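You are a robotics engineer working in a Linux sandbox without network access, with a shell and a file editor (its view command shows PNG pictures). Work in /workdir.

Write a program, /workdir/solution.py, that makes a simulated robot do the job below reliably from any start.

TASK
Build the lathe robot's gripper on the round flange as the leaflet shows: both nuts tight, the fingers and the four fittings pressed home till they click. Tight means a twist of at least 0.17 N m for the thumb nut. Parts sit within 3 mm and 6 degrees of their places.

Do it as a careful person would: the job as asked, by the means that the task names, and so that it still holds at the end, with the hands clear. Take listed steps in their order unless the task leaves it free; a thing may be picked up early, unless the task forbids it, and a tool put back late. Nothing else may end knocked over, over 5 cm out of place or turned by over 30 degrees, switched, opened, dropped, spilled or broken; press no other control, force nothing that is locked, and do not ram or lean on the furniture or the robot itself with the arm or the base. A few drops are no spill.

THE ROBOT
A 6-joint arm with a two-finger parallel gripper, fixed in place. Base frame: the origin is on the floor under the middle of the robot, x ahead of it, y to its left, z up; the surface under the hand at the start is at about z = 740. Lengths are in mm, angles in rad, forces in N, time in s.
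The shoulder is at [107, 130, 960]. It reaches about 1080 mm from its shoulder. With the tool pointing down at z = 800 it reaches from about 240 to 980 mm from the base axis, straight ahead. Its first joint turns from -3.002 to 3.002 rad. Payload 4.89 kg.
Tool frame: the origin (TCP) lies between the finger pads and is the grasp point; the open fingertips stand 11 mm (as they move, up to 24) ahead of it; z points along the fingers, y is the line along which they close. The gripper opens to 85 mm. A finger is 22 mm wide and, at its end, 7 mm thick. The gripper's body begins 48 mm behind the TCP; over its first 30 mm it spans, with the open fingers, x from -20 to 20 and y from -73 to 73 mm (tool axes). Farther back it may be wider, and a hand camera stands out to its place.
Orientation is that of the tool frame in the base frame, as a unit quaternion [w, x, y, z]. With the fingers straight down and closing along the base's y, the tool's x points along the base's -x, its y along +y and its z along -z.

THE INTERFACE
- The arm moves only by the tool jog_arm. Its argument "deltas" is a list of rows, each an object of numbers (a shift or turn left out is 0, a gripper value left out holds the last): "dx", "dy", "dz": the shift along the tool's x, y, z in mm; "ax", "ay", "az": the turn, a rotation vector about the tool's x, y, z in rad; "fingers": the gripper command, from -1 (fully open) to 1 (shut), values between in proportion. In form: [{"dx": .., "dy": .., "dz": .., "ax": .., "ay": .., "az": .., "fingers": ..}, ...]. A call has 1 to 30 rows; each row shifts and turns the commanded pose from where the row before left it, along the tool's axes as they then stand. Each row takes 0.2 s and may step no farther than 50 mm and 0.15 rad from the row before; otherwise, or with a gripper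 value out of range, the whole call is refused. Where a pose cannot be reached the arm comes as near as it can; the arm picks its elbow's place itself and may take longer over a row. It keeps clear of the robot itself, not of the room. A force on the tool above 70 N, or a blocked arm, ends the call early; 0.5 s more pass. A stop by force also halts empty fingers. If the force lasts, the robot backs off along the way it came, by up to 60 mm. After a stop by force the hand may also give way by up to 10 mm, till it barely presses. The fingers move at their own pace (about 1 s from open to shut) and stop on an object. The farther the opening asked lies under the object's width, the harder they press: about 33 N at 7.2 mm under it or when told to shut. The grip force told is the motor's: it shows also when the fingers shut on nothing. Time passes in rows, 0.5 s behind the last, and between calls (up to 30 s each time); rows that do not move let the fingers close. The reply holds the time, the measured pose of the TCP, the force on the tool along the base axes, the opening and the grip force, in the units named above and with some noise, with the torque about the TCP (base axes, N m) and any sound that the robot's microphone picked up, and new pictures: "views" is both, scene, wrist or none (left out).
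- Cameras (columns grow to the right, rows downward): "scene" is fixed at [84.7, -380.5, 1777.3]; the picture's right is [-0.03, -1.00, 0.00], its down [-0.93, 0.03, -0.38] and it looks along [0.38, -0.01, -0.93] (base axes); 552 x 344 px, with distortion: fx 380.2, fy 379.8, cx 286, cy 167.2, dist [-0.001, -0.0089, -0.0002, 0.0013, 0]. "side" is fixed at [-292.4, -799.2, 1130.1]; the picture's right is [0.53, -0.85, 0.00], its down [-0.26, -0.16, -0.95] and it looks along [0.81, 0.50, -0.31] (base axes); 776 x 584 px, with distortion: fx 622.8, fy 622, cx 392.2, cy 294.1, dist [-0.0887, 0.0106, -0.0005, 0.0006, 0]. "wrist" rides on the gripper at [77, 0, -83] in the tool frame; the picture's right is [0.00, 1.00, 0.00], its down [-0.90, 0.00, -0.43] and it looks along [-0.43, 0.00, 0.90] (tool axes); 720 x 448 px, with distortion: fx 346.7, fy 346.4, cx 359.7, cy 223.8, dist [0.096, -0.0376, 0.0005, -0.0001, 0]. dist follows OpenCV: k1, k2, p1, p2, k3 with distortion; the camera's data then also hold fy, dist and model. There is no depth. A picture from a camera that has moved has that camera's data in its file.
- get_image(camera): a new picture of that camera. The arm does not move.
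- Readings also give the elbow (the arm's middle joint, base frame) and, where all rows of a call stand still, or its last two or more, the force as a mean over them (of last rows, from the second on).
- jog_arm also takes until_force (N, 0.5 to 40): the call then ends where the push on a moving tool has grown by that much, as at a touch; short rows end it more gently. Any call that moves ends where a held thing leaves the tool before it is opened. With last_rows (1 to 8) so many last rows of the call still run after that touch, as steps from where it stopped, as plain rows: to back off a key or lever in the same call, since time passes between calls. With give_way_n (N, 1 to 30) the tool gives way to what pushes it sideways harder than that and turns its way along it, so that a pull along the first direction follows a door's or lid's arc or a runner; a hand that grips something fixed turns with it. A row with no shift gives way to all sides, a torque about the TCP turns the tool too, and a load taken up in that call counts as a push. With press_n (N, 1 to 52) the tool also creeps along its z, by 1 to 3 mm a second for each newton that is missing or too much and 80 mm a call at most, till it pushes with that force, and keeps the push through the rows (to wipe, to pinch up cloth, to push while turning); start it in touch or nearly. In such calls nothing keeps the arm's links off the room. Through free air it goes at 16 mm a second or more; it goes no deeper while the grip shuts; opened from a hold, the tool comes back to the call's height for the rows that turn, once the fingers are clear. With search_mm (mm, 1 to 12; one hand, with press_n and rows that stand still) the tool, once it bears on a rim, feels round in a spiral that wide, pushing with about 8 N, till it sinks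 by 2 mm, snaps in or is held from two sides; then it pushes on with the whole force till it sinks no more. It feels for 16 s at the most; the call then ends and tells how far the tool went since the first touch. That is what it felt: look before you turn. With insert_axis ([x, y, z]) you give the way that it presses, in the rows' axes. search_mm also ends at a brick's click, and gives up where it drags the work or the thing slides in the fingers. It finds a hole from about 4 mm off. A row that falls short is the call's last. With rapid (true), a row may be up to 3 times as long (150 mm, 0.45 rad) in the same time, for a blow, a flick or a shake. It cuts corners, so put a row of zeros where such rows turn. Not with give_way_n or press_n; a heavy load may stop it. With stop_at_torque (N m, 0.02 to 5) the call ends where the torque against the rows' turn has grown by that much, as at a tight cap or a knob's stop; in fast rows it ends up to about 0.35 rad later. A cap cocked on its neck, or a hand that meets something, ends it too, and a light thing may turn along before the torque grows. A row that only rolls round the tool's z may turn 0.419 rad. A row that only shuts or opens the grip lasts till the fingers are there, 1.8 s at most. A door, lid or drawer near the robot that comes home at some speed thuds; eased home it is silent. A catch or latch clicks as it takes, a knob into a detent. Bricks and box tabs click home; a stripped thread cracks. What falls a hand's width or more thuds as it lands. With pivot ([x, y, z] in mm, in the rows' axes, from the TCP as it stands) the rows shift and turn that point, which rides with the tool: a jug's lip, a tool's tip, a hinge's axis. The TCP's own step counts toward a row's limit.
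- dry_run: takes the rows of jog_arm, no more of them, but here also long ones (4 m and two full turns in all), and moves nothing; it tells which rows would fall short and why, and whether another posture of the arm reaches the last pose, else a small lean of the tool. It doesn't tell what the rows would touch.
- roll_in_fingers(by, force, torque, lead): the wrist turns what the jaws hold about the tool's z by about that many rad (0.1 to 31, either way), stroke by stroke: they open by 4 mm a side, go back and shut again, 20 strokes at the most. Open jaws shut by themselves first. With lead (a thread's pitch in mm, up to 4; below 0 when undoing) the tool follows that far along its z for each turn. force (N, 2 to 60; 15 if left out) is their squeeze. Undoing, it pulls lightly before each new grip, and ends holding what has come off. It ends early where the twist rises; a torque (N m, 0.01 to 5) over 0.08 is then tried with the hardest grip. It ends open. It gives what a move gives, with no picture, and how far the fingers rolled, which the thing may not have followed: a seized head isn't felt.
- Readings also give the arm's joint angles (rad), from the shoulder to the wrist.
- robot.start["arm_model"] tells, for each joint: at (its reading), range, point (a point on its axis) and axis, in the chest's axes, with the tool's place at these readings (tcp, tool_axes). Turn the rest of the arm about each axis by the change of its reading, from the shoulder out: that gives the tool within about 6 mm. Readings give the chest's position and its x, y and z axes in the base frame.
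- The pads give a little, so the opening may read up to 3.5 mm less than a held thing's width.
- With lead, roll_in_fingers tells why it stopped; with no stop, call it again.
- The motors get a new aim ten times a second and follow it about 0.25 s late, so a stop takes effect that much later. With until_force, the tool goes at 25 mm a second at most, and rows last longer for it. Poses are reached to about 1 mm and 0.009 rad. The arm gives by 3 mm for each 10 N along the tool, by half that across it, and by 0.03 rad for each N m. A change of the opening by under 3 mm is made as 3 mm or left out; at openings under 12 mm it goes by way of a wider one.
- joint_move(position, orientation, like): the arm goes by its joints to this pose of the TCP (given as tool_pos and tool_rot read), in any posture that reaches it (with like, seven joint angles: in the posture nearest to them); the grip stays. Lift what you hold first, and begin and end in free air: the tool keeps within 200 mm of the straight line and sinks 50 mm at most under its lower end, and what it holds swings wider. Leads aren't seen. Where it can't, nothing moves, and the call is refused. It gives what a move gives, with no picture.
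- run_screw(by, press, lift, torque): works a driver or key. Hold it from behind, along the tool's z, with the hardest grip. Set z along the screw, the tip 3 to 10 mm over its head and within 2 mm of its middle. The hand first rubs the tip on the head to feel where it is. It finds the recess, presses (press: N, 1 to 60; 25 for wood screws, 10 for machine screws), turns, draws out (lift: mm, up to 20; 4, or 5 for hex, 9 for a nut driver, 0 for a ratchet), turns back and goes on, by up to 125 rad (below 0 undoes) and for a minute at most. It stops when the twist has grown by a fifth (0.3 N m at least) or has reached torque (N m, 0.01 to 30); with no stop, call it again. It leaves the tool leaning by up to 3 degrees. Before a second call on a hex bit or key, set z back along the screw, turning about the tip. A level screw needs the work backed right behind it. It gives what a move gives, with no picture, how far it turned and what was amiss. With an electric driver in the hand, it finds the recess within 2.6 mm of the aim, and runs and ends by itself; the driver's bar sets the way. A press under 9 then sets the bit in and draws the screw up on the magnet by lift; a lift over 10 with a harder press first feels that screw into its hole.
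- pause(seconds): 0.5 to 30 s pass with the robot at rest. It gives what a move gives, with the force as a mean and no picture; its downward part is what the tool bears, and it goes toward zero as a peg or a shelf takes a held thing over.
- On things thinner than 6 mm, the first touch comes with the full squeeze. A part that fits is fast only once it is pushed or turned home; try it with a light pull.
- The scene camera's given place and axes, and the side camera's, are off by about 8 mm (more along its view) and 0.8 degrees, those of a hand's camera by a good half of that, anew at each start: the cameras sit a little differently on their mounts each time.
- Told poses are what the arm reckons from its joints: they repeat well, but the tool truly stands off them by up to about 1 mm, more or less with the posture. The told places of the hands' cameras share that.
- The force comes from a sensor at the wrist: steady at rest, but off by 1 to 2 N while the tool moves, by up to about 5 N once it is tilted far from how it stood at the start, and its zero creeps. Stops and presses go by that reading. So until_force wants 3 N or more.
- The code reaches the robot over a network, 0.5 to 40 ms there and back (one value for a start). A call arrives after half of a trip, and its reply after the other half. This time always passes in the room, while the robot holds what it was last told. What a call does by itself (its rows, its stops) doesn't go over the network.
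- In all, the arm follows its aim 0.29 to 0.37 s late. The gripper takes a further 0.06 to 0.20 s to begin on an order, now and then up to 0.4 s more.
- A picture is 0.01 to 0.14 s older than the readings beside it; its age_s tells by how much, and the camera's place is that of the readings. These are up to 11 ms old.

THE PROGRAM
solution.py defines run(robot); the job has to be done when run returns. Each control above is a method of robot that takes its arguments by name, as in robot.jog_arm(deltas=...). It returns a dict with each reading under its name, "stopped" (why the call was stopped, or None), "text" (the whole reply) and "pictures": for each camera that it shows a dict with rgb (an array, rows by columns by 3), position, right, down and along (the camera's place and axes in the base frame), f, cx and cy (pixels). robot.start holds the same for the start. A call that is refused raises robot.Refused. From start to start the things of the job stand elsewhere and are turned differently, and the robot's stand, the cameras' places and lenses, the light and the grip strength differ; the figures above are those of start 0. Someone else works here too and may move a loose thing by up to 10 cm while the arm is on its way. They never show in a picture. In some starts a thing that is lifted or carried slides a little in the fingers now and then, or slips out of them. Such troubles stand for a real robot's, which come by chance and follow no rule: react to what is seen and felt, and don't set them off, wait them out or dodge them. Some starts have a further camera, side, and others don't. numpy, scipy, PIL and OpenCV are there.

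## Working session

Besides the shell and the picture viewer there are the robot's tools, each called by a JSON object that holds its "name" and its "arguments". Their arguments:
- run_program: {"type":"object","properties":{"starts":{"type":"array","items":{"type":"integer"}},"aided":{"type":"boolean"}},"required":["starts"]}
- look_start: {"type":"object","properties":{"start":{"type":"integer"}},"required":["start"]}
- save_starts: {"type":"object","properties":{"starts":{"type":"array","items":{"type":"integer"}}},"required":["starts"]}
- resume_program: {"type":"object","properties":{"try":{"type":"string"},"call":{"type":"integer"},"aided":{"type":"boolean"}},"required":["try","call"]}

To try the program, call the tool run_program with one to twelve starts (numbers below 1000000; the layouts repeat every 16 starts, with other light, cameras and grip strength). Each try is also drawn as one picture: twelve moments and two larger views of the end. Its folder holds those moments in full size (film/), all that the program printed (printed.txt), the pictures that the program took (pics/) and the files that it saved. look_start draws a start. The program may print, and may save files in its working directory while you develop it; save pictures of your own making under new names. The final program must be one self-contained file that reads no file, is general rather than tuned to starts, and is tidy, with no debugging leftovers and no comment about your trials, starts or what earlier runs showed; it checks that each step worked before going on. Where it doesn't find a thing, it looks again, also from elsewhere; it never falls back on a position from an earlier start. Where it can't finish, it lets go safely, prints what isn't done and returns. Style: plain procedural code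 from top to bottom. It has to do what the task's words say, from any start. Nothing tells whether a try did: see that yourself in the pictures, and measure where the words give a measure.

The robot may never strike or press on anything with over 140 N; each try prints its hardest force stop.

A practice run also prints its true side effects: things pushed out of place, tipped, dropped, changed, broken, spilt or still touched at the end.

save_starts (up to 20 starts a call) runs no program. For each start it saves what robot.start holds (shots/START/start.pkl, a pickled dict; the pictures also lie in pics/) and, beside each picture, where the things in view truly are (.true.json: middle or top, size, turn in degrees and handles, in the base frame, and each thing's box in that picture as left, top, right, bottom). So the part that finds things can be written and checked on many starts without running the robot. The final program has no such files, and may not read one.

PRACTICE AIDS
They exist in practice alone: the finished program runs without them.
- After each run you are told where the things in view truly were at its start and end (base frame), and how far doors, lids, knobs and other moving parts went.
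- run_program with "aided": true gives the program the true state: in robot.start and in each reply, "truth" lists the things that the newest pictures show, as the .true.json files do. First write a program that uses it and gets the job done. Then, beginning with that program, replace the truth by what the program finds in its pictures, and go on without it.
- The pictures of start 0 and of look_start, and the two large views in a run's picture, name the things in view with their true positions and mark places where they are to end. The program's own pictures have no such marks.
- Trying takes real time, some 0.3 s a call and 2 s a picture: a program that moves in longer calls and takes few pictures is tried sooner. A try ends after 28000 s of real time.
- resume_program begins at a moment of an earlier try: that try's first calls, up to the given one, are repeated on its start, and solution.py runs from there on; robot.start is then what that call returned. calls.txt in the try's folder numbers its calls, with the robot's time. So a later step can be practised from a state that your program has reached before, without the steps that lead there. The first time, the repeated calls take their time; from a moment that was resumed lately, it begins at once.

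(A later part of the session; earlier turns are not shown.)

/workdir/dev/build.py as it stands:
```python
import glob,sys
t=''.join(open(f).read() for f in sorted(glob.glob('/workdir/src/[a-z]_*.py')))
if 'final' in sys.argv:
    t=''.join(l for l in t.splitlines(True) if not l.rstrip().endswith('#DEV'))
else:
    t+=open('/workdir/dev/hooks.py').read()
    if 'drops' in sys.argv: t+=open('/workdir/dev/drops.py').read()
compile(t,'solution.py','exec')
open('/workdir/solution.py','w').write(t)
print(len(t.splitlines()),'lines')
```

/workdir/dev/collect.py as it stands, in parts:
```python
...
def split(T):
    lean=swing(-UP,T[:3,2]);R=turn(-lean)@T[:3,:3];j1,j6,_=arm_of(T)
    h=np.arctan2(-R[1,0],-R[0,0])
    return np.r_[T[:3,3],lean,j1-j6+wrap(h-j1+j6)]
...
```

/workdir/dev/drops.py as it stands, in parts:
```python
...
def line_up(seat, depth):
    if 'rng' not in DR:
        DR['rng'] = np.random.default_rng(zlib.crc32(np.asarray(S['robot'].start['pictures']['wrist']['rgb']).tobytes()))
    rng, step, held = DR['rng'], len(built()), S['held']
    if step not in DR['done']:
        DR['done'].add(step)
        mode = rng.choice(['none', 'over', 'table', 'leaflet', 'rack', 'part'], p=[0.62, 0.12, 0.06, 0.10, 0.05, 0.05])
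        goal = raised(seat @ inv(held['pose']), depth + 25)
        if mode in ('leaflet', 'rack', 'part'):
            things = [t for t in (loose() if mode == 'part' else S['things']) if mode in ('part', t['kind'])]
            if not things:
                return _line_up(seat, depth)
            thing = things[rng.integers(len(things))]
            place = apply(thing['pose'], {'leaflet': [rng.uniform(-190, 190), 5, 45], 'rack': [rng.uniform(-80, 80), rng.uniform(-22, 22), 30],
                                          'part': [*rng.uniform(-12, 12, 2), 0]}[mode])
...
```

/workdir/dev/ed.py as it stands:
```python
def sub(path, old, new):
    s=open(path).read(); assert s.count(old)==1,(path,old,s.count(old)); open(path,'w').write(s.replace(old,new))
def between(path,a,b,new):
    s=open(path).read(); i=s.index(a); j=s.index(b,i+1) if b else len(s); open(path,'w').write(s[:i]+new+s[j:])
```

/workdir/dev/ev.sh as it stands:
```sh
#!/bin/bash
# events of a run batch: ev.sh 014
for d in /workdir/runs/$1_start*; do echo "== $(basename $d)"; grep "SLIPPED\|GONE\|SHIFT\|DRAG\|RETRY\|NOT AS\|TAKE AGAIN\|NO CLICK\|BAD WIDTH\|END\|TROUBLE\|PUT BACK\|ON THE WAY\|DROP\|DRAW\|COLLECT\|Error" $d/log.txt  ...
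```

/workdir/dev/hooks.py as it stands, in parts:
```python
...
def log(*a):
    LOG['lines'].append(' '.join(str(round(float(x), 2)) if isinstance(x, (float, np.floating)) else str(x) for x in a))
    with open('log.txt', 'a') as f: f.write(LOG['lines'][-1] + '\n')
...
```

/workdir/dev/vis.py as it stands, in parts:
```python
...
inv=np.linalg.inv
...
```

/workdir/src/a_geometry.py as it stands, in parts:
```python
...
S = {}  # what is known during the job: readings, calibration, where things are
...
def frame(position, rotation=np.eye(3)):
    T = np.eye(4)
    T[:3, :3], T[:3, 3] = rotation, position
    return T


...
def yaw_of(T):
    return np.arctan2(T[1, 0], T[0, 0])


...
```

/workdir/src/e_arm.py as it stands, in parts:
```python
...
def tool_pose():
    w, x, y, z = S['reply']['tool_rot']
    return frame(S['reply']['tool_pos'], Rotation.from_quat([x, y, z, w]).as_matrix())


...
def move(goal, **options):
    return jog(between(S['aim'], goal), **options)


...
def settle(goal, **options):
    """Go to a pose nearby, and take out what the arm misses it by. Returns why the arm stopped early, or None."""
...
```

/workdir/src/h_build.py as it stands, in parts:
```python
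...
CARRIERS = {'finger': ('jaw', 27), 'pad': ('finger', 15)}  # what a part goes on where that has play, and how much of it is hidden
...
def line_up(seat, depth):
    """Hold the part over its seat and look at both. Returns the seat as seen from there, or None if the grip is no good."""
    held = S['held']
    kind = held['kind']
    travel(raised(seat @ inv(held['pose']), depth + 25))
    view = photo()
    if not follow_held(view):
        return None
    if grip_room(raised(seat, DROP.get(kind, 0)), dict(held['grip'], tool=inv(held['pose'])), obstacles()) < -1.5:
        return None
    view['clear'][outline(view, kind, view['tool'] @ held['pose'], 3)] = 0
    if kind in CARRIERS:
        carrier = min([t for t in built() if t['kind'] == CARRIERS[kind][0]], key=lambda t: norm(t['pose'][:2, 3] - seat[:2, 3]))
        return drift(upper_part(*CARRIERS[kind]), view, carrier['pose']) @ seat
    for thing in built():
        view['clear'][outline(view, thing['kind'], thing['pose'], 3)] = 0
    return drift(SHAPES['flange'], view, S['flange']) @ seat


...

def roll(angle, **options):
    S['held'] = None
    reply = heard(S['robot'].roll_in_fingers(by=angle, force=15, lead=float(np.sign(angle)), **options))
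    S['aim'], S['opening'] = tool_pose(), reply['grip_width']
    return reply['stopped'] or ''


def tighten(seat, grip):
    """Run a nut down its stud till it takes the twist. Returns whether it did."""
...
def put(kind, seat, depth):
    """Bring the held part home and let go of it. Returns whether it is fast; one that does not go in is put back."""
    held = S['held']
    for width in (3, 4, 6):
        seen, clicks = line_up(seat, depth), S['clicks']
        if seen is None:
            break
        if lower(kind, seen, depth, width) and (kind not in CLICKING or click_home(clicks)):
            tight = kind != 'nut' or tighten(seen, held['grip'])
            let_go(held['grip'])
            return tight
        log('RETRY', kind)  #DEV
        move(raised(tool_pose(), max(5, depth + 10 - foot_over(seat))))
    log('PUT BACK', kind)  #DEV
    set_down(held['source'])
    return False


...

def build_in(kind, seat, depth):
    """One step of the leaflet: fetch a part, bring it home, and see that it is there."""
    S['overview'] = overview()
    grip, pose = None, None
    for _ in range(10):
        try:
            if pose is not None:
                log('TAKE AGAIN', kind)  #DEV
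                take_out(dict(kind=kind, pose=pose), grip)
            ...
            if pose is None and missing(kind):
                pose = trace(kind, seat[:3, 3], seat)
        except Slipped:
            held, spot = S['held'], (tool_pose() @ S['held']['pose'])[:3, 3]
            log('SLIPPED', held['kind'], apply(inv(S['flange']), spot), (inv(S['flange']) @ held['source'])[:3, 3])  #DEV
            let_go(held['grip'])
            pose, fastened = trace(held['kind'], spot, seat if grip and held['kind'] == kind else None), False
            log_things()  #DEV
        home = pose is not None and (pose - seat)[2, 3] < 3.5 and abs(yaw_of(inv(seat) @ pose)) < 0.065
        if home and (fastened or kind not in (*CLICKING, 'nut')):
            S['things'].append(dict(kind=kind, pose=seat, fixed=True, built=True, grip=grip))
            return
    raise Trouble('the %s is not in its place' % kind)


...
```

```bash
cd /workdir; cat > dev/t41.py <<'E'
import re,glob,sys,numpy as np
np.set_printoptions(suppress=True,precision=1,linewidth=200)
rows=[]
for d in sorted(sum([glob.glob(f'/workdir/runs/{b}_start*') for b in sys.argv[1:]],[])):
    L=open(d+'/log.txt').read().split('STEP ')
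    out={}
    for s in L[1:]:
        k=s.split('\n')[0]
        m=re.findall(r'# done \w+ \d+ \[([^\]]*)\] (\S+)',s)
        dr=re.findall(r'# drift \[([^\]]*)\]',s)
        if k in('jaw','pad','wedge') and m:
            p=np.array(m[-1][0].split(),float); nom={'jaw':21,'pad':17.6,'wedge':0}[k]
            out.setdefault(k,[]).append((abs(p[0])-nom if nom else p[0],p[1]))
        if k in('finger','pad') and dr:
            v=np.array(dr[-1].split(),float); X=-(v[0]+v[1])*.707; Y=(v[0]-v[1])*.707
            n=len(out.get('at'+k,[])); out.setdefault('at'+k,[]).append((X*(1,-1)[n],Y))
        if k in ('jaw','finger','pad'): out['s']=out.get('s','')+('S' if 'searched' in s else '-')
    if len(out.get('pad',[]))==2: print(d[-8:],out['s'],*[np.array(out[k])[:,0] for k in('wedge','jaw','atfinger','atpad','pad')],'y',np.array(out['pad'])[:,1])
E
python dev/t41.py 021 025 027 028
```

```text
start101 --S--S [-0.2] [-0.2  0. ] [-1.2 -0.2] [-0.7 -0.2] [-0.6 -0. ] y [0.1 0.4]
start102 ------ [0.] [0.5 0.2] [0.2 0.2] [-0.   0.2] [0.  0.4] y [-0.  -0.2]
start103 SSSSSS [-0.2] [ 0.9 -0.4] [ 0.2 -0.9] [ 0.3 -0.6] [ 0.6 -0.6] y [ 0.3 -0.8]
start105 -----S [-0.1] [0.2 0.4] [0.  0.5] [-0.  -0.2] [-0.2  0. ] y [-0.9  0.9]
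start106 ----SS [0.2] [-0.3 -0.2] [-1.  -1.1] [-1.3  0.3] [-0.4 -0.2] y [-0.2 -1.2]
start107 --S-SS [0.3] [ 0.7 -0.2] [ 1.3 -0.6] [-2.  -0.8] [ 0.3 -1.2] y [-0.2 -1.1]
start108 -S-S-S [0.3] [-0.2  0.6] [-0.8  0.6] [-0.3 -0.1] [-0.3 -0.3] y [-0.5 -0.3]
_start96 SS---- [0.4] [ 0.4 -0. ] [ 1.2 -0.5] [ 1.2 -0.5] [ 1.  -0.4] y [-1.  -1.1]
_start97 SS--SS [-0.4] [ 0.7 -1.1] [-0.1 -2.1] [-1.1  0.3] [-0.3  0.6] y [-0.1  0. ]
_start98 ----SS [0.1] [-0.1 -0.6] [ 0.1 -0.7] [ 0.3 -1.9] [ 1.1 -1.4] y [-0.8 -0.7]
_start99 ----SS [0.3] [0.5 0. ] [ 0.  -0.1] [-0.9 -0. ] [-1.2  0. ] y [ 0.1 -1.3]
start144 -----S [0.1] [ 0.5 -0.1] [ 1.1 -0.2] [ 0.8 -0.8] [ 1.1 -1. ] y [-0.6  0. ]
start145 SS--S- [0.2] [-0.2  0.6] [-1.2  0.1] [-0.6  1. ] [-0.5  0.7] y [-0.3 -0.3]
start146 -S-SS- [-0.3] [ 0.6 -1. ] [ 0.5 -1.2] [ 0.6 -1.5] [ 0.8 -0.4] y [-1.1 -0.4]
start147 ----S- [0.2] [ 0.2 -0.2] [-0.  -0.6] [0.1 0.3] [-0.3  0.8] y [-0.3 -0.7]
start148 -----S [0.1] [ 0.5 -0.2] [ 0.6 -0.3] [ 0.9 -0.9] [ 0.5 -2.2] y [-0.8  0.1]
start149 ------ [-0.3] [-0.1  0.5] [0.1 0.2] [0.3 1. ] [0.4 0.7] y [-0.3 -1. ]
start150 --S-S- [-0.1] [0.3 0.1] [0.3 0.2] [-1.9  0.3] [0.4 0.6] y [-0.2 -0.9]
start151 ------ [-0.] [0.3 0.6] [0.3 0.1] [ 0.2 -0.2] [0.  0.5] y [-0.5 -0.6]
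start152 -S---S [0.1] [0.9 0.1] [ 0.9 -2.1] [ 0.9 -2.6] [ 1.2 -2.5] y [-0.9 -1.2]
start153 ----S- [0.] [-0.5  0.5] [-0.9  0.2] [-1.2  0. ] [-0.4  0.1] y [0.8 0.1]
start154 ---S-- [-0.2] [-0.5  0.4] [-0.5  0.1] [-0.  -1.6] [ 0.2 -0.8] y [ 0. -0.]
start155 S---SS [0.] [-0.6 -0.3] [-1.1 -1. ] [-0.9 -0.6] [0.3 0.1] y [ 0.3 -0.3]
start156 ----S- [-0.3] [ 0.4 -0.4] [ 0.3 -0.7] [-0.1 -0.3] [-0.5 -0.1] y [-0.4  0. ]
start157 ------ [0.] [0.8 0.2] [ 0.9 -0.3] [ 1.1 -0.8] [0.9 0.2] y [0.6 0.2]
start158 ----SS [0.4] [0.1 0.2] [-0.3 -0.1] [-0.3 -2. ] [-0.3 -1.2] y [-0.6 -0.4]
start159 ----S- [-0.1] [0.6 0.1] [ 0.3 -0.1] [-0.  -0.2] [-1.   0.1] y [ 0.1 -1.3]
start160 -----S [0.3] [ 0.6 -0.4] [ 0.8 -1.7] [ 1.  -2.5] [ 0.7 -0.1] y [0.9 0.6]
start162 --S-SS [-0.] [-0.4  0.5] [-0.1  0.8] [-1.3 -0. ] [-0.2  0.4] y [ 0.4 -0.6]
start164 ---S-- [0.2] [0.4 0.5] [-0.1  0.6] [ 0.1 -0.6] [ 0.5 -0.3] y [0.6 0.3]
start166 -S--S- [-0.3] [-0.2  0.1] [-0.6 -0.2] [-1.   0.4] [-0.3  0.4] y [-0.3 -1. ]
start168 --S--- [-0.2] [-0.2 -0.4] [-0.4 -0.1] [-0.4 -0.7] [ 0.2 -0.7] y [0.2 0.2]
start170 ------ [0.2] [-0.1  0. ] [-1.  -0.6] [-0.6  0.7] [0.2 0.5] y [ 0.1 -0.2]
start172 -S--S- [0.1] [-0.7  0.4] [-2.2 -0.6] [-2.3  0.7] [-2.1  1.1] y [-0.1  0.4]
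start174 -----S [-0.4] [ 0.4 -0.1] [ 0.1 -0.8] [-0.1 -1.9] [0.  0.3] y [-0.1 -0.7]
```

View /workdir/start0/pics/000_side.png

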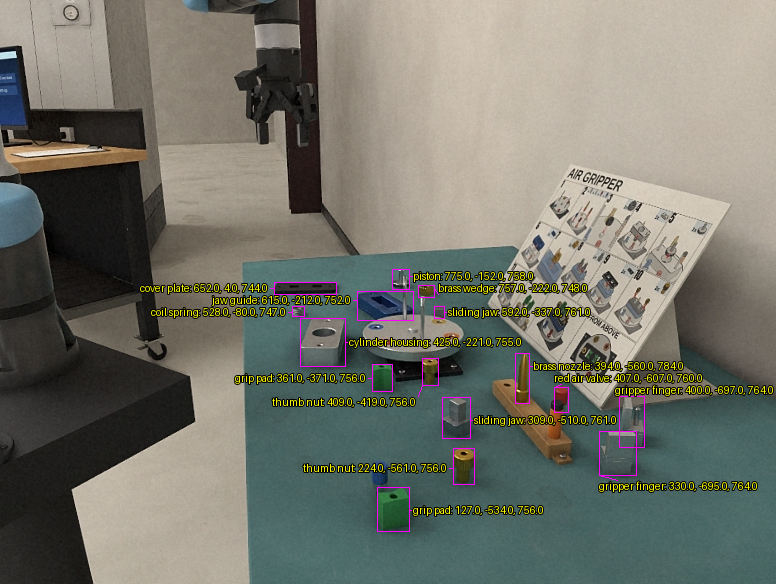

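```bash
cd /workdir; cat > /tmp/e1.py <<'E'
exec(open('dev/ed.py').read())
H='src/h_build.py'
sub(H,'''def roll(angle, **options):''','''def centre(seat):
    """The jaws have play along the line of the studs: slide the held part, and the jaw under it, to its place."""
    off = (inv(seat) @ tool_pose() @ S['held']['pose'])[0, 3]
    if abs(off) > 0.8:
        move(tool_pose())
        settle(frame(-off * seat[:3, 0]) @ tool_pose(), until_force=6)
        log('centred', off, (inv(seat) @ tool_pose() @ S['held']['pose'])[:3, 3], S['reply']['wrist_force'])  #DEV


def roll(angle, **options):''')
sub(H,'''            tight = kind != 'nut' or tighten(seen, held['grip'])
''','''            if kind in CARRIERS:
                centre(seat)
            tight = kind != 'nut' or tighten(seen, held['grip'])
''')
sub(H,'''        home = pose is not None and (pose - seat)[2, 3] < 3.5 and abs(yaw_of(inv(seat) @ pose)) < 0.065
        if home and (fastened''','''        if pose is not None and is_home(pose, seat) and (fastened''')
sub(H,'''def build_in(kind, seat, depth):''','''def is_home(pose, seat):
    off = inv(seat) @ pose
    return off[2, 3] < 3.5 and norm(off[:2, 3]) < 2.4 and abs(yaw_of(off)) < 0.065


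def build_in(kind, seat, depth):''')
E
python /tmp/e1.py; python dev/build.py; cat > dev/t42.py <<'E'
import re,glob,sys,numpy as np
np.set_printoptions(suppress=True,precision=1,linewidth=200)
nom={'spring':(0,0),'housing':(0,0),'piston':(0,14),'jaw guide':(0,30),'wedge':(0,36),'jaw':(21,36),'cover':(0,54),'nut':(52,62),'pad':(17.6,83)}
out={}
for d in sorted(sum([glob.glob(f'/workdir/runs/{b}_start*') for b in sys.argv[1:]],[])):
    for s in open(d+'/log.txt').read().split('STEP ')[1:]:
        k=s.split('\n')[0]; m=re.findall(r'# done [a-z ]+ \d+ \[([^\]]*)\] (\S+)',s)
        if m:
            p=np.array(m[-1][0].split(),float); out.setdefault(k,[]).append((np.hypot(abs(p[0])-nom[k][0],p[1]),p[2]-nom[k][1]))
for k,v in out.items():
    v=np.array(v); print(k,len(v),np.sort(v[:,0])[-4:],'z',v[:,1].min().round(1),np.sort(v[:,1])[-3:])
E
python dev/t42.py 021 025 027 028
```

```text
1964 lines
spring 35 [0.6 0.6 0.7 0.7] z -0.3 [0.3 0.3 0.5]
housing 35 [0.9 1.  1.  1.1] z -0.6 [0.7 0.7 0.9]
piston 35 [0.8 1.  1.3 1.4] z -0.4 [0.3 0.3 0.4]
jaw guide 35 [0.8 0.9 1.  1.1] z -0.4 [0.8 0.9 1.3]
wedge 35 [0.7 0.7 0.9 1.3] z -0.2 [0.2 0.3 0.3]
jaw 70 [1.3 1.3 1.3 1.5] z -0.5 [0.3 0.6 0.6]
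cover 35 [0.9 1.  1.  1.1] z -0.4 [0.6 0.8 1. ]
nut 70 [0.6 0.6 0.7 0.7] z -0.5 [0.  0.1 0.1]
pad 70 [1.6 2.1 2.2 2.8] z -0.7 [0.5 0.7 2.1]
```

{"name": "run_program", "arguments": {"starts": [152,172,161,163,165,167,169,171]}}

```text
start 152: the program ran to its end; ended at 1364 s after 691 calls; force stops 0; side effects: none; picture: runs/029_start152/film.png
truly, at the start (base frame, mm): coil spring middle [937.0, -191.0, 747.0], turned 32.0 degrees; cylinder housing middle [645.0, -63.0, 755.0], turned -27.0 degrees; piston middle [859.0, -254.0, 758.0], turned -146.0 degrees; jaw guide middle [464.0, -235.0, 752.0], turned 93.0 degrees; brass wedge middle [778.0, -36.0, 748.0], turned 22.0 degrees; cover plate middle [807.0, -170.0, 744.0], turned -136.0 degrees; sliding jaw middle [351.0, -419.0, 761.0], turned 69.0 degrees; grip pad middle [393.0, -689.0, 756.0], turned -118.0 degrees; sliding jaw middle [681.0, -372.0, 761.0], turned -174.0 degrees; grip pad middle [275.0, -476.0, 756.0], turned 162.0 degrees; gripper finger middle [409.0, -437.0, 764.0], turned 42.0 degrees; thumb nut middle [508.0, -624.0, 756.0], turned 29.0 degrees; gripper finger middle [456.0, -470.0, 764.0], turned 89.0 degrees; thumb nut middle [366.0, -622.0, 756.0], turned 42.0 degrees; red air valve middle [731.0, -274.0, 760.0], turned 20.0 degrees; brass nozzle middle [500.0, -525.0, 784.0], turned -135.0 degrees
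truly, at the end (base frame, mm): coil spring middle [595.0, -311.0, 783.0], turned 47.0 degrees; cylinder housing middle [594.0, -311.0, 791.0], turned 45.0 degrees; piston middle [594.0, -311.0, 808.0], turned -160.0 degrees; jaw guide middle [594.0, -311.0, 818.0], turned 45.0 degrees; brass wedge middle [593.0, -311.0, 820.0], turned 45.0 degrees; cover plate middle [594.0, -311.0, 834.0], turned -135.0 degrees; sliding jaw middle [578.0, -326.0, 833.0], turned -135.0 degrees; grip pad middle [606.0, -298.0, 874.0], turned 45.0 degrees; sliding jaw middle [608.0, -296.0, 833.0], turned 45.0 degrees; grip pad middle [580.0, -323.0, 874.0], turned -135.0 degrees; gripper finger middle [610.0, -294.0, 862.0], turned 45.0 degrees; thumb nut middle [557.0, -348.0, 854.0], turned -58.0 degrees; gripper finger middle [577.0, -327.0, 862.0], turned -135.0 degrees; thumb nut middle [631.0, -274.0, 854.0], turned 114.0 degrees; red air valve middle [535.0, -297.0, 783.0], turned 6.0 degrees; brass nozzle middle [653.0, -325.0, 802.0], turned -121.0 degrees
The gripper is built.

start 172: the program ran to its end; ended at 1271 s after 659 calls; force stops 0; side effects: none; picture: runs/029_start172/film.png
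truly, at the start (base frame, mm): coil spring middle [920.0, -428.0, 747.0], turned -122.0 degrees; cylinder housing middle [591.0, -229.0, 755.0], turned 91.0 degrees; piston middle [877.0, -170.0, 758.0], turned -110.0 degrees; jaw guide middle [780.0, -276.0, 752.0], turned -109.0 degrees; brass wedge middle [912.0, -278.0, 748.0], turned -56.0 degrees; cover plate middle [848.0, -393.0, 744.0], turned -146.0 degrees; sliding jaw middle [347.0, -442.0, 761.0], turned 70.0 degrees; grip pad middle [737.0, -541.0, 756.0], turned 129.0 degrees; sliding jaw middle [424.0, -458.0, 761.0], turned 99.0 degrees; grip pad middle [459.0, -418.0, 756.0], turned -35.0 degrees; gripper finger middle [344.0, -711.0, 764.0], turned -74.0 degrees; thumb nut middle [541.0, -321.0, 756.0], turned 140.0 degrees; gripper finger middle [617.0, -663.0, 764.0], turned -57.0 degrees; thumb nut middle [540.0, -742.0, 756.0], turned -8.0 degrees; red air valve middle [292.0, -505.0, 760.0], turned -107.0 degrees; brass nozzle middle [536.0, -631.0, 784.0], turned -135.0 degrees
truly, at the end (base frame, mm): coil spring middle [630.0, -417.0, 783.0], turned -92.0 degrees; cylinder housing middle [629.0, -418.0, 791.0], turned 45.0 degrees; piston middle [630.0, -417.0, 808.0], turned -142.0 degrees; jaw guide middle [629.0, -417.0, 818.0], turned -135.0 degrees; brass wedge middle [630.0, -417.0, 820.0], turned -135.0 degrees; cover plate middle [629.0, -417.0, 834.0], turned 45.0 degrees; sliding jaw middle [645.0, -401.0, 833.0], turned 45.0 degrees; grip pad middle [641.0, -404.0, 874.0], turned 45.0 degrees; sliding jaw middle [615.0, -431.0, 833.0], turned -135.0 degrees; grip pad middle [618.0, -429.0, 874.0], turned -135.0 degrees; gripper finger middle [646.0, -400.0, 862.0],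 turned 45.0 degrees; thumb nut middle [593.0, -454.0, 854.0], turned 36.0 degrees; gripper finger middle [614.0, -433.0, 862.0], turned -135.0 degrees; thumb nut middle [666.0, -380.0, 854.0], turned 51.0 degrees; red air valve middle [570.0, -403.0, 783.0], turned -77.0 degrees; brass nozzle middle [689.0, -431.0, 802.0], turned -120.0 degrees
The gripper is built.

start 161: the program ran to its end; ended at 1241 s after 661 calls; force stops 0; side effects: none; picture: runs/029_start161/film.png
truly, at the start (base frame, mm): coil spring middle [646.0, -321.0, 747.0], turned -129.0 degrees; cylinder housing middle [640.0, -145.0, 755.0], turned 178.0 degrees; piston middle [841.0, -281.0, 758.0], turned 1.0 degrees; jaw guide middle [434.0, -230.0, 752.0], turned 3.0 degrees; brass wedge middle [706.0, -51.0, 748.0], turned 46.0 degrees; cover plate middle [838.0, -180.0, 744.0], turned 41.0 degrees; sliding jaw middle [494.0, -621.0, 761.0], turned 138.0 degrees; grip pad middle [590.0, -493.0, 756.0], turned -171.0 degrees; sliding jaw middle [286.0, -579.0, 761.0], turned 94.0 degrees; grip pad middle [222.0, -380.0, 756.0], turned 126.0 degrees; gripper finger middle [372.0, -400.0, 764.0], turned -66.0 degrees; thumb nut middle [300.0, -701.0, 756.0], turned -137.0 degrees; gripper finger middle [526.0, -714.0, 764.0], turned -43.0 degrees; thumb nut middle [139.0, -544.0, 756.0], turned -39.0 degrees; red air valve middle [436.0, -361.0, 760.0], turned -56.0 degrees; brass nozzle middle [430.0, -596.0, 784.0], turned -135.0 degrees
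truly, at the end (base frame, mm): coil spring middle [523.0, -382.0, 783.0], turned -98.0 degrees; cylinder housing middle [523.0, -382.0, 791.0], turned 45.0 degrees; piston middle [523.0, -383.0, 808.0], turned -13.0 degrees; jaw guide middle [523.0, -382.0, 818.0], turned -135.0 degrees; brass wedge middle [523.0, -383.0, 820.0], turned -135.0 degrees; cover plate middle [523.0, -382.0, 834.0], turned -135.0 degrees; sliding jaw middle [508.0, -398.0, 833.0], turned -135.0 degrees; grip pad middle [511.0, -394.0, 874.0], turned -135.0 degrees; sliding jaw middle [538.0, -368.0, 833.0], turned 45.0 degrees; grip pad middle [535.0, -370.0, 874.0], turned 45.0 degrees; gripper finger middle [507.0, -399.0, 862.0], turned -135.0 degrees; thumb nut middle [486.0, -419.0, 854.0], turned 151.0 degrees; gripper finger middle [539.0, -366.0, 862.0], turned 45.0 degrees; thumb nut middle [560.0, -345.0, 854.0], turned -99.0 degrees; red air valve middle [464.0, -368.0, 783.0], turned -116.0 degrees; brass nozzle middle [583.0, -396.0, 802.0], turned -105.0 degrees
The gripper is built.

start 163: the program ran to its end; ended at 1312 s after 664 calls; force stops 0; side effects: none; picture: runs/029_start163/film.png
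truly, at the start (base frame, mm): coil spring middle [547.0, -152.0, 747.0], turned 147.0 degrees; cylinder housing middle [755.0, 28.0, 755.0], turned 85.0 degrees; piston middle [483.0, -197.0, 758.0], turned 81.0 degrees; jaw guide middle [688.0, -185.0, 752.0], turned -33.0 degrees; brass wedge middle [822.0, -134.0, 748.0], turned 78.0 degrees; cover plate middle [911.0, -237.0, 744.0], turned 125.0 degrees; sliding jaw middle [566.0, -451.0, 761.0], turned -124.0 degrees; grip pad middle [238.0, -601.0, 756.0], turned -44.0 degrees; sliding jaw middle [168.0, -531.0, 761.0], turned -41.0 degrees; grip pad middle [288.0, -382.0, 756.0], turned 99.0 degrees; gripper finger middle [343.0, -253.0, 764.0], turned 107.0 degrees; thumb nut middle [418.0, -380.0, 756.0], turned 173.0 degrees; gripper finger middle [468.0, -630.0, 764.0], turned -116.0 degrees; thumb nut middle [464.0, -423.0, 756.0], turned -41.0 degrees; red air valve middle [746.0, -389.0, 760.0], turned -104.0 degrees; brass nozzle middle [465.0, -560.0, 784.0], turned -135.0 degrees
truly, at the end (base frame, mm): coil spring middle [559.0, -346.0, 783.0], turned 177.0 degrees; cylinder housing middle [558.0, -346.0, 791.0], turned 45.0 degrees; piston middle [559.0, -346.0, 808.0], turned 83.0 degrees; jaw guide middle [558.0, -347.0, 818.0], turned -135.0 degrees; brass wedge middle [559.0, -346.0, 820.0], turned 45.0 degrees; cover plate middle [558.0, -346.0, 834.0], turned 45.0 degrees; sliding jaw middle [545.0, -361.0, 833.0], turned -135.0 degrees; grip pad middle [570.0, -334.0, 874.0], turned 45.0 degrees; sliding jaw middle [573.0, -331.0, 833.0], turned 45.0 degrees; grip pad middle [547.0, -359.0, 874.0], turned -135.0 degrees; gripper finger middle [543.0, -362.0, 862.0], turned -135.0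 degrees; thumb nut middle [595.0, -310.0, 854.0], turned -126.0 degrees; gripper finger middle [575.0, -330.0, 862.0], turned 45.0 degrees; thumb nut middle [522.0, -383.0, 854.0], turned -85.0 degrees; red air valve middle [499.0, -332.0, 783.0], turned -103.0 degrees; brass nozzle middle [618.0, -361.0, 802.0], turned -121.0 degrees
The gripper is built.

start 165: the program ran to its end; ended at 1387 s after 680 calls; force stops 0; side effects: none; picture: runs/029_start165/film.png
truly, at the start (base frame, mm): coil spring middle [776.0, -172.0, 747.0], turned -41.0 degrees; cylinder housing middle [497.0, -182.0, 755.0], turned -178.0 degrees; piston middle [813.0, -109.0, 758.0], turned 99.0 degrees; jaw guide middle [606.0, 10.0, 752.0], turned -49.0 degrees; brass wedge middle [683.0, -117.0, 748.0], turned 63.0 degrees; cover plate middle [645.0, -289.0, 744.0], turned 86.0 degrees; sliding jaw middle [273.0, -370.0, 761.0], turned -150.0 degrees; grip pad middle [386.0, -351.0, 756.0], turned 118.0 degrees; sliding jaw middle [151.0, -587.0, 761.0], turned -70.0 degrees; grip pad middle [345.0, -408.0, 756.0], turned 80.0 degrees; gripper finger middle [566.0, -433.0, 764.0], turned 47.0 degrees; thumb nut middle [405.0, -478.0, 756.0], turned 56.0 degrees; gripper finger middle [295.0, -427.0, 764.0], turned 65.0 degrees; thumb nut middle [239.0, -573.0, 756.0], turned -82.0 degrees; red air valve middle [612.0, -400.0, 760.0], turned 95.0 degrees; brass nozzle middle [394.0, -560.0, 784.0], turned -135.0 degrees
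truly, at the end (base frame, mm): coil spring middle [489.0, -346.0, 783.0], turned -86.0 degrees; cylinder housing middle [488.0, -346.0, 791.0], turned 45.0 degrees; piston middle [488.0, -346.0, 808.0], turned 47.0 degrees; jaw guide middle [488.0, -346.0, 818.0], turned -135.0 degrees; brass wedge middle [488.0, -346.0, 820.0], turned -135.0 degrees; cover plate middle [488.0, -346.0, 834.0], turned 44.0 degrees; sliding jaw middle [472.0, -361.0, 833.0], turned -135.0 degrees; grip pad middle [501.0, -334.0, 874.0], turned 45.0 degrees; sliding jaw middle [503.0, -331.0, 833.0], turned 45.0 degrees; grip pad middle [474.0, -359.0, 874.0], turned -135.0 degrees; gripper finger middle [505.0, -330.0, 862.0], turned 45.0 degrees; thumb nut middle [451.0, -383.0, 854.0], turned -31.0 degrees; gripper finger middle [471.0, -362.0, 862.0], turned -135.0 degrees; thumb nut middle [525.0, -310.0, 854.0], turned -139.0 degrees; red air valve middle [429.0, -332.0, 783.0], turned 84.0 degrees; brass nozzle middle [547.0, -360.0, 802.0], turned -104.0 degrees
The gripper is built.

start 167: the program ran to its end; ended at 1244 s after 613 calls; force stops 0; side effects: none; picture: runs/029_start167/film.png
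truly, at the start (base frame, mm): coil spring middle [706.0, -270.0, 747.0], turned 41.0 degrees; cylinder housing middle [1024.0, -275.0, 755.0], turned 87.0 degrees; piston middle [668.0, -210.0, 758.0], turned 132.0 degrees; jaw guide middle [812.0, 62.0, 752.0], turned 94.0 degrees; brass wedge middle [909.0, -81.0, 748.0], turned 87.0 degrees; cover plate middle [726.0, -83.0, 744.0], turned 17.0 degrees; sliding jaw middle [479.0, -375.0, 761.0], turned -73.0 degrees; grip pad middle [625.0, -501.0, 756.0], turned 99.0 degrees; sliding jaw middle [438.0, -328.0, 761.0], turned -119.0 degrees; grip pad middle [372.0, -358.0, 756.0], turned -107.0 degrees; gripper finger middle [494.0, -148.0, 764.0], turned -126.0 degrees; thumb nut middle [540.0, -647.0, 756.0], turned -167.0 degrees; gripper finger middle [313.0, -626.0, 764.0], turned 101.0 degrees; thumb nut middle [309.0, -370.0, 756.0], turned 30.0 degrees; red air valve middle [593.0, -465.0, 760.0], turned 98.0 degrees; brass nozzle middle [500.0, -525.0, 784.0], turned -135.0 degrees
truly, at the end (base frame, mm): coil spring middle [593.0, -311.0, 783.0], turned -169.0 degrees; cylinder housing middle [594.0, -311.0, 791.0], turned -135.0 degrees; piston middle [594.0, -311.0, 808.0], turned 148.0 degrees; jaw guide middle [594.0, -311.0, 818.0], turned -135.0 degrees; brass wedge middle [594.0, -311.0, 820.0], turned -135.0 degrees; cover plate middle [594.0, -311.0, 834.0], turned 45.0 degrees; sliding jaw middle [579.0, -326.0, 833.0], turned -135.0 degrees; grip pad middle [582.0, -323.0, 874.0], turned -135.0 degrees; sliding jaw middle [610.0, -295.0, 833.0], turned 45.0 degrees; grip pad middle [608.0, -298.0, 874.0], turned 45.0 degrees; gripper finger middle [578.0, -327.0, 862.0], turned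 -135.0 degrees; thumb nut middle [631.0, -274.0, 854.0], turned -104.0 degrees; gripper finger middle [611.0, -294.0, 862.0], turned 45.0 degrees; thumb nut middle [557.0, -348.0, 854.0], turned -48.0 degrees; red air valve middle [535.0, -297.0, 783.0], turned 98.0 degrees; brass nozzle middle [653.0, -325.0, 802.0], turned -120.0 degrees
The gripper is built.

start 169: the program ran to its end; ended at 1357 s after 691 calls; force stops 0; side effects: none; picture: runs/029_start169/film.png
truly, at the start (base frame, mm): coil spring middle [526.0, -291.0, 747.0], turned 168.0 degrees; cylinder housing middle [562.0, -108.0, 755.0], turned 131.0 degrees; piston middle [862.0, -308.0, 758.0], turned 120.0 degrees; jaw guide middle [646.0, -305.0, 752.0], turned -165.0 degrees; brass wedge middle [627.0, -16.0, 748.0], turned -21.0 degrees; cover plate middle [729.0, -131.0, 744.0], turned -30.0 degrees; sliding jaw middle [363.0, -251.0, 761.0], turned -108.0 degrees; grip pad middle [248.0, -509.0, 756.0], turned -99.0 degrees; sliding jaw middle [94.0, -686.0, 761.0], turned -166.0 degrees; grip pad middle [306.0, -521.0, 756.0], turned 63.0 degrees; gripper finger middle [236.0, -413.0, 764.0], turned -44.0 degrees; thumb nut middle [333.0, -407.0, 756.0], turned -32.0 degrees; gripper finger middle [171.0, -722.0, 764.0], turned 22.0 degrees; thumb nut middle [192.0, -456.0, 756.0], turned -160.0 degrees; red air valve middle [386.0, -504.0, 760.0], turned -29.0 degrees; brass nozzle middle [359.0, -596.0, 784.0], turned -135.0 degrees
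truly, at the end (base frame, mm): coil spring middle [453.0, -382.0, 783.0], turned 63.0 degrees; cylinder housing middle [452.0, -382.0, 791.0], turned 45.0 degrees; piston middle [453.0, -381.0, 808.0], turned 45.0 degrees; jaw guide middle [452.0, -382.0, 818.0], turned 45.0 degrees; brass wedge middle [453.0, -381.0, 820.0], turned -135.0 degrees; cover plate middle [453.0, -382.0, 834.0], turned -135.0 degrees; sliding jaw middle [437.0, -397.0, 833.0], turned -135.0 degrees; grip pad middle [464.0, -370.0, 874.0], turned 45.0 degrees; sliding jaw middle [467.0, -367.0, 833.0], turned 45.0 degrees; grip pad middle [440.0, -394.0, 874.0], turned -136.0 degrees; gripper finger middle [436.0, -399.0, 862.0], turned -135.0 degrees; thumb nut middle [416.0, -418.0, 854.0], turned -137.0 degrees; gripper finger middle [469.0, -365.0, 862.0], turned 45.0 degrees; thumb nut middle [489.0, -345.0, 854.0], turned 141.0 degrees; red air valve middle [393.0, -368.0, 783.0], turned -15.0 degrees; brass nozzle middle [512.0, -396.0, 802.0], turned -120.0 degrees
The gripper is built.

start 171: the program ran to its end; ended at 1438 s after 702 calls; force stops 0; side effects: none; picture: runs/029_start171/film.png
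truly, at the start (base frame, mm): coil spring middle [707.0, -15.0, 747.0], turned 139.0 degrees; cylinder housing middle [587.0, -115.0, 755.0], turned 153.0 degrees; piston middle [811.0, -40.0, 758.0], turned -74.0 degrees; jaw guide middle [773.0, -236.0, 752.0], turned 6.0 degrees; brass wedge middle [470.0, -282.0, 748.0], turned -14.0 degrees; cover plate middle [958.0, -87.0, 744.0], turned 118.0 degrees; sliding jaw middle [331.0, -553.0, 761.0], turned -94.0 degrees; grip pad middle [368.0, -372.0, 756.0], turned 19.0 degrees; sliding jaw middle [236.0, -445.0, 761.0], turned -18.0 degrees; grip pad middle [211.0, -577.0, 756.0], turned -146.0 degrees; gripper finger middle [504.0, -452.0, 764.0], turned 137.0 degrees; thumb nut middle [555.0, -441.0, 756.0], turned -136.0 degrees; gripper finger middle [408.0, -539.0, 764.0], turned 171.0 degrees; thumb nut middle [617.0, -431.0, 756.0], turned -21.0 degrees; red air valve middle [534.0, -233.0, 760.0], turned -175.0 degrees; brass nozzle middle [465.0, -560.0, 784.0], turned -135.0 degrees
truly, at the end (base frame, mm): coil spring middle [558.0, -346.0, 783.0], turned 155.0 degrees; cylinder housing middle [559.0, -346.0, 791.0], turned 45.0 degrees; piston middle [559.0, -346.0, 808.0], turned -101.0 degrees; jaw guide middle [559.0, -346.0, 818.0], turned -135.0 degrees; brass wedge middle [559.0, -346.0, 820.0], turned -135.0 degrees; cover plate middle [559.0, -347.0, 834.0], turned 45.0 degrees; sliding jaw middle [543.0, -361.0, 833.0], turned -135.0 degrees; grip pad middle [547.0, -359.0, 874.0], turned -135.0 degrees; sliding jaw middle [573.0, -331.0, 833.0], turned 45.0 degrees; grip pad middle [570.0, -334.0, 874.0], turned 45.0 degrees; gripper finger middle [575.0, -330.0, 862.0], turned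 45.0 degrees; thumb nut middle [522.0, -383.0, 854.0], turned -20.0 degrees; gripper finger middle [542.0, -363.0, 862.0], turned -135.0 degrees; thumb nut middle [596.0, -309.0, 854.0], turned -139.0 degrees; red air valve middle [499.0, -332.0, 783.0], turned -174.0 degrees; brass nozzle middle [618.0, -360.0, 802.0], turned -120.0 degrees
The gripper is built.
```

```bash
cd /workdir; python dev/t41.py 029; grep -h centred runs/029*/log.txt; bash dev/ev.sh 029 | sed 's/SHIFT[^;]*;//g' | cut -c1-400
```

```text
start152 -S-S-- [0.4] [ 0.3 -0.2] [ 0.4 -0.2] [ 0.5 -1.1] [ 0.8 -0.3] y [-0.6 -0.7]
start161 -----S [0.2] [0.1 0.2] [-0.1  0.2] [-0.3 -0.1] [-0.4 -0.5] y [0.1 0.1]
start163 ----SS [0.3] [-0.2  0.1] [-0.2 -0.4] [ 0.8 -0.5] [-0.2 -0.6] y [ 0.1 -0.6]
start165 S----S [-0.5] [-0.6 -0.5] [-0.1 -1. ] [1.1 0.4] [1.  0.8] y [-1.1  0.2]
start167 ----SS [-0.1] [0.1 0.5] [0.1 0.7] [-0. -0.] [0.2 0.4] y [0.8 0.7]
start169 S--SSS [0.] [-0.7  0.1] [-1.2 -0.1] [0.  0.1] [ 0.5 -0.3] y [-0.2 -0.6]
start171 S---SS [-0.1] [-1.4 -0.1] [-1.8 -0.4] [-0.3 -0.9] [ 0.  -0.5] y [-0.1 -0.5]
start172 -S--S- [-0.5] [-0.5  0.6] [-1.8 -0.3] [-0.6  1.1] [-1.6  1.1] y [ 0.6 -0.5]
centred -0.98 [-0.33  1.89 -1.27] [-1.2, -1.9, 3.5]
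centred -0.96 [-0.14  0.35 -0.31] [-0.7, 0.0, 1.2]
centred -3.2 [-0.18  1.41  0.07] [1.8, -5.7, 2.2]
centred -3.5 [-0.73  1.19 -0.26] [-1.1, 0.7, 1.4]
centred -1.3 [-0.05  0.54 -0.7 ] [0.9, -3.0, 3.3]
centred -1.17 [-0.23 -1.19 -0.7 ] [0.0, -0.2, 0.0]
centred -0.99 [-0.49  1.28 -0.4 ] [2.0, -4.9, -0.9]
centred -2.06 [-0.44 -0.43 -0.6 ] [0.8, 1.4, 3.1]
centred -1.84 [-0.34  0.92 -0.39] [1.1, 1.8, 3.7]
centred -0.83 [-0.76  1.16 -0.7 ] [-1.3, -2.1, 3.6]
centred -1.55 [-0.93  2.47 -0.2 ] [0.5, 1.8, -0.6]
== 029_start152
END 1364.0 real 1226 rss 337
== 029_start161
NOT AS IT WAS jaw guide;END 1241.2 real 1235 rss 330
== 029_start163
SLIPPED orange fitting [308.17 83.73 19. ] [307.34 84.83 -31. ];SLIPPED wedge [-137.85 12.85 23.1 ] [-336.29 35.99 -36. ];END 1311.7 real 1343 rss 325
== 029_start165
NOT AS IT WAS piston;GONE piston;END 1386.9 real 1416 rss 335
== 029_start167
DRAG housing [-103.92 60. 0. ];END 1244.4 real 1156 rss 332
== 029_start169
SLIPPED wedge [-123.55 -43.67 3.4 ] [-381.65 -135.35 -36. ];END 1356.6 real 1309 rss 331
== 029_start171
SLIPPED jaw guide [-111.12 36.15 71.29] [-228.94 73.2 -36. ];SLIPPED pad [168.14 -33.23 -5.49] [409.09 -82.58 -36. ];END 1437.7 real 1442 rss 365
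== 029_start172
NOT AS IT WAS pad;GONE pad;END 1270.7 real 1216 rss 373
```

```bash
cd /workdir; rm -rf dev/src_029; cp -r src dev/src_029; sed -i "s/p=\[0.62, 0.12, 0.06, 0.10, 0.05, 0.05\]/p=[0.70, 0.20, 0.03, 0.02, 0.03, 0.02]/" dev/drops.py; python dev/build.py drops
```

```text
2008 lines
```

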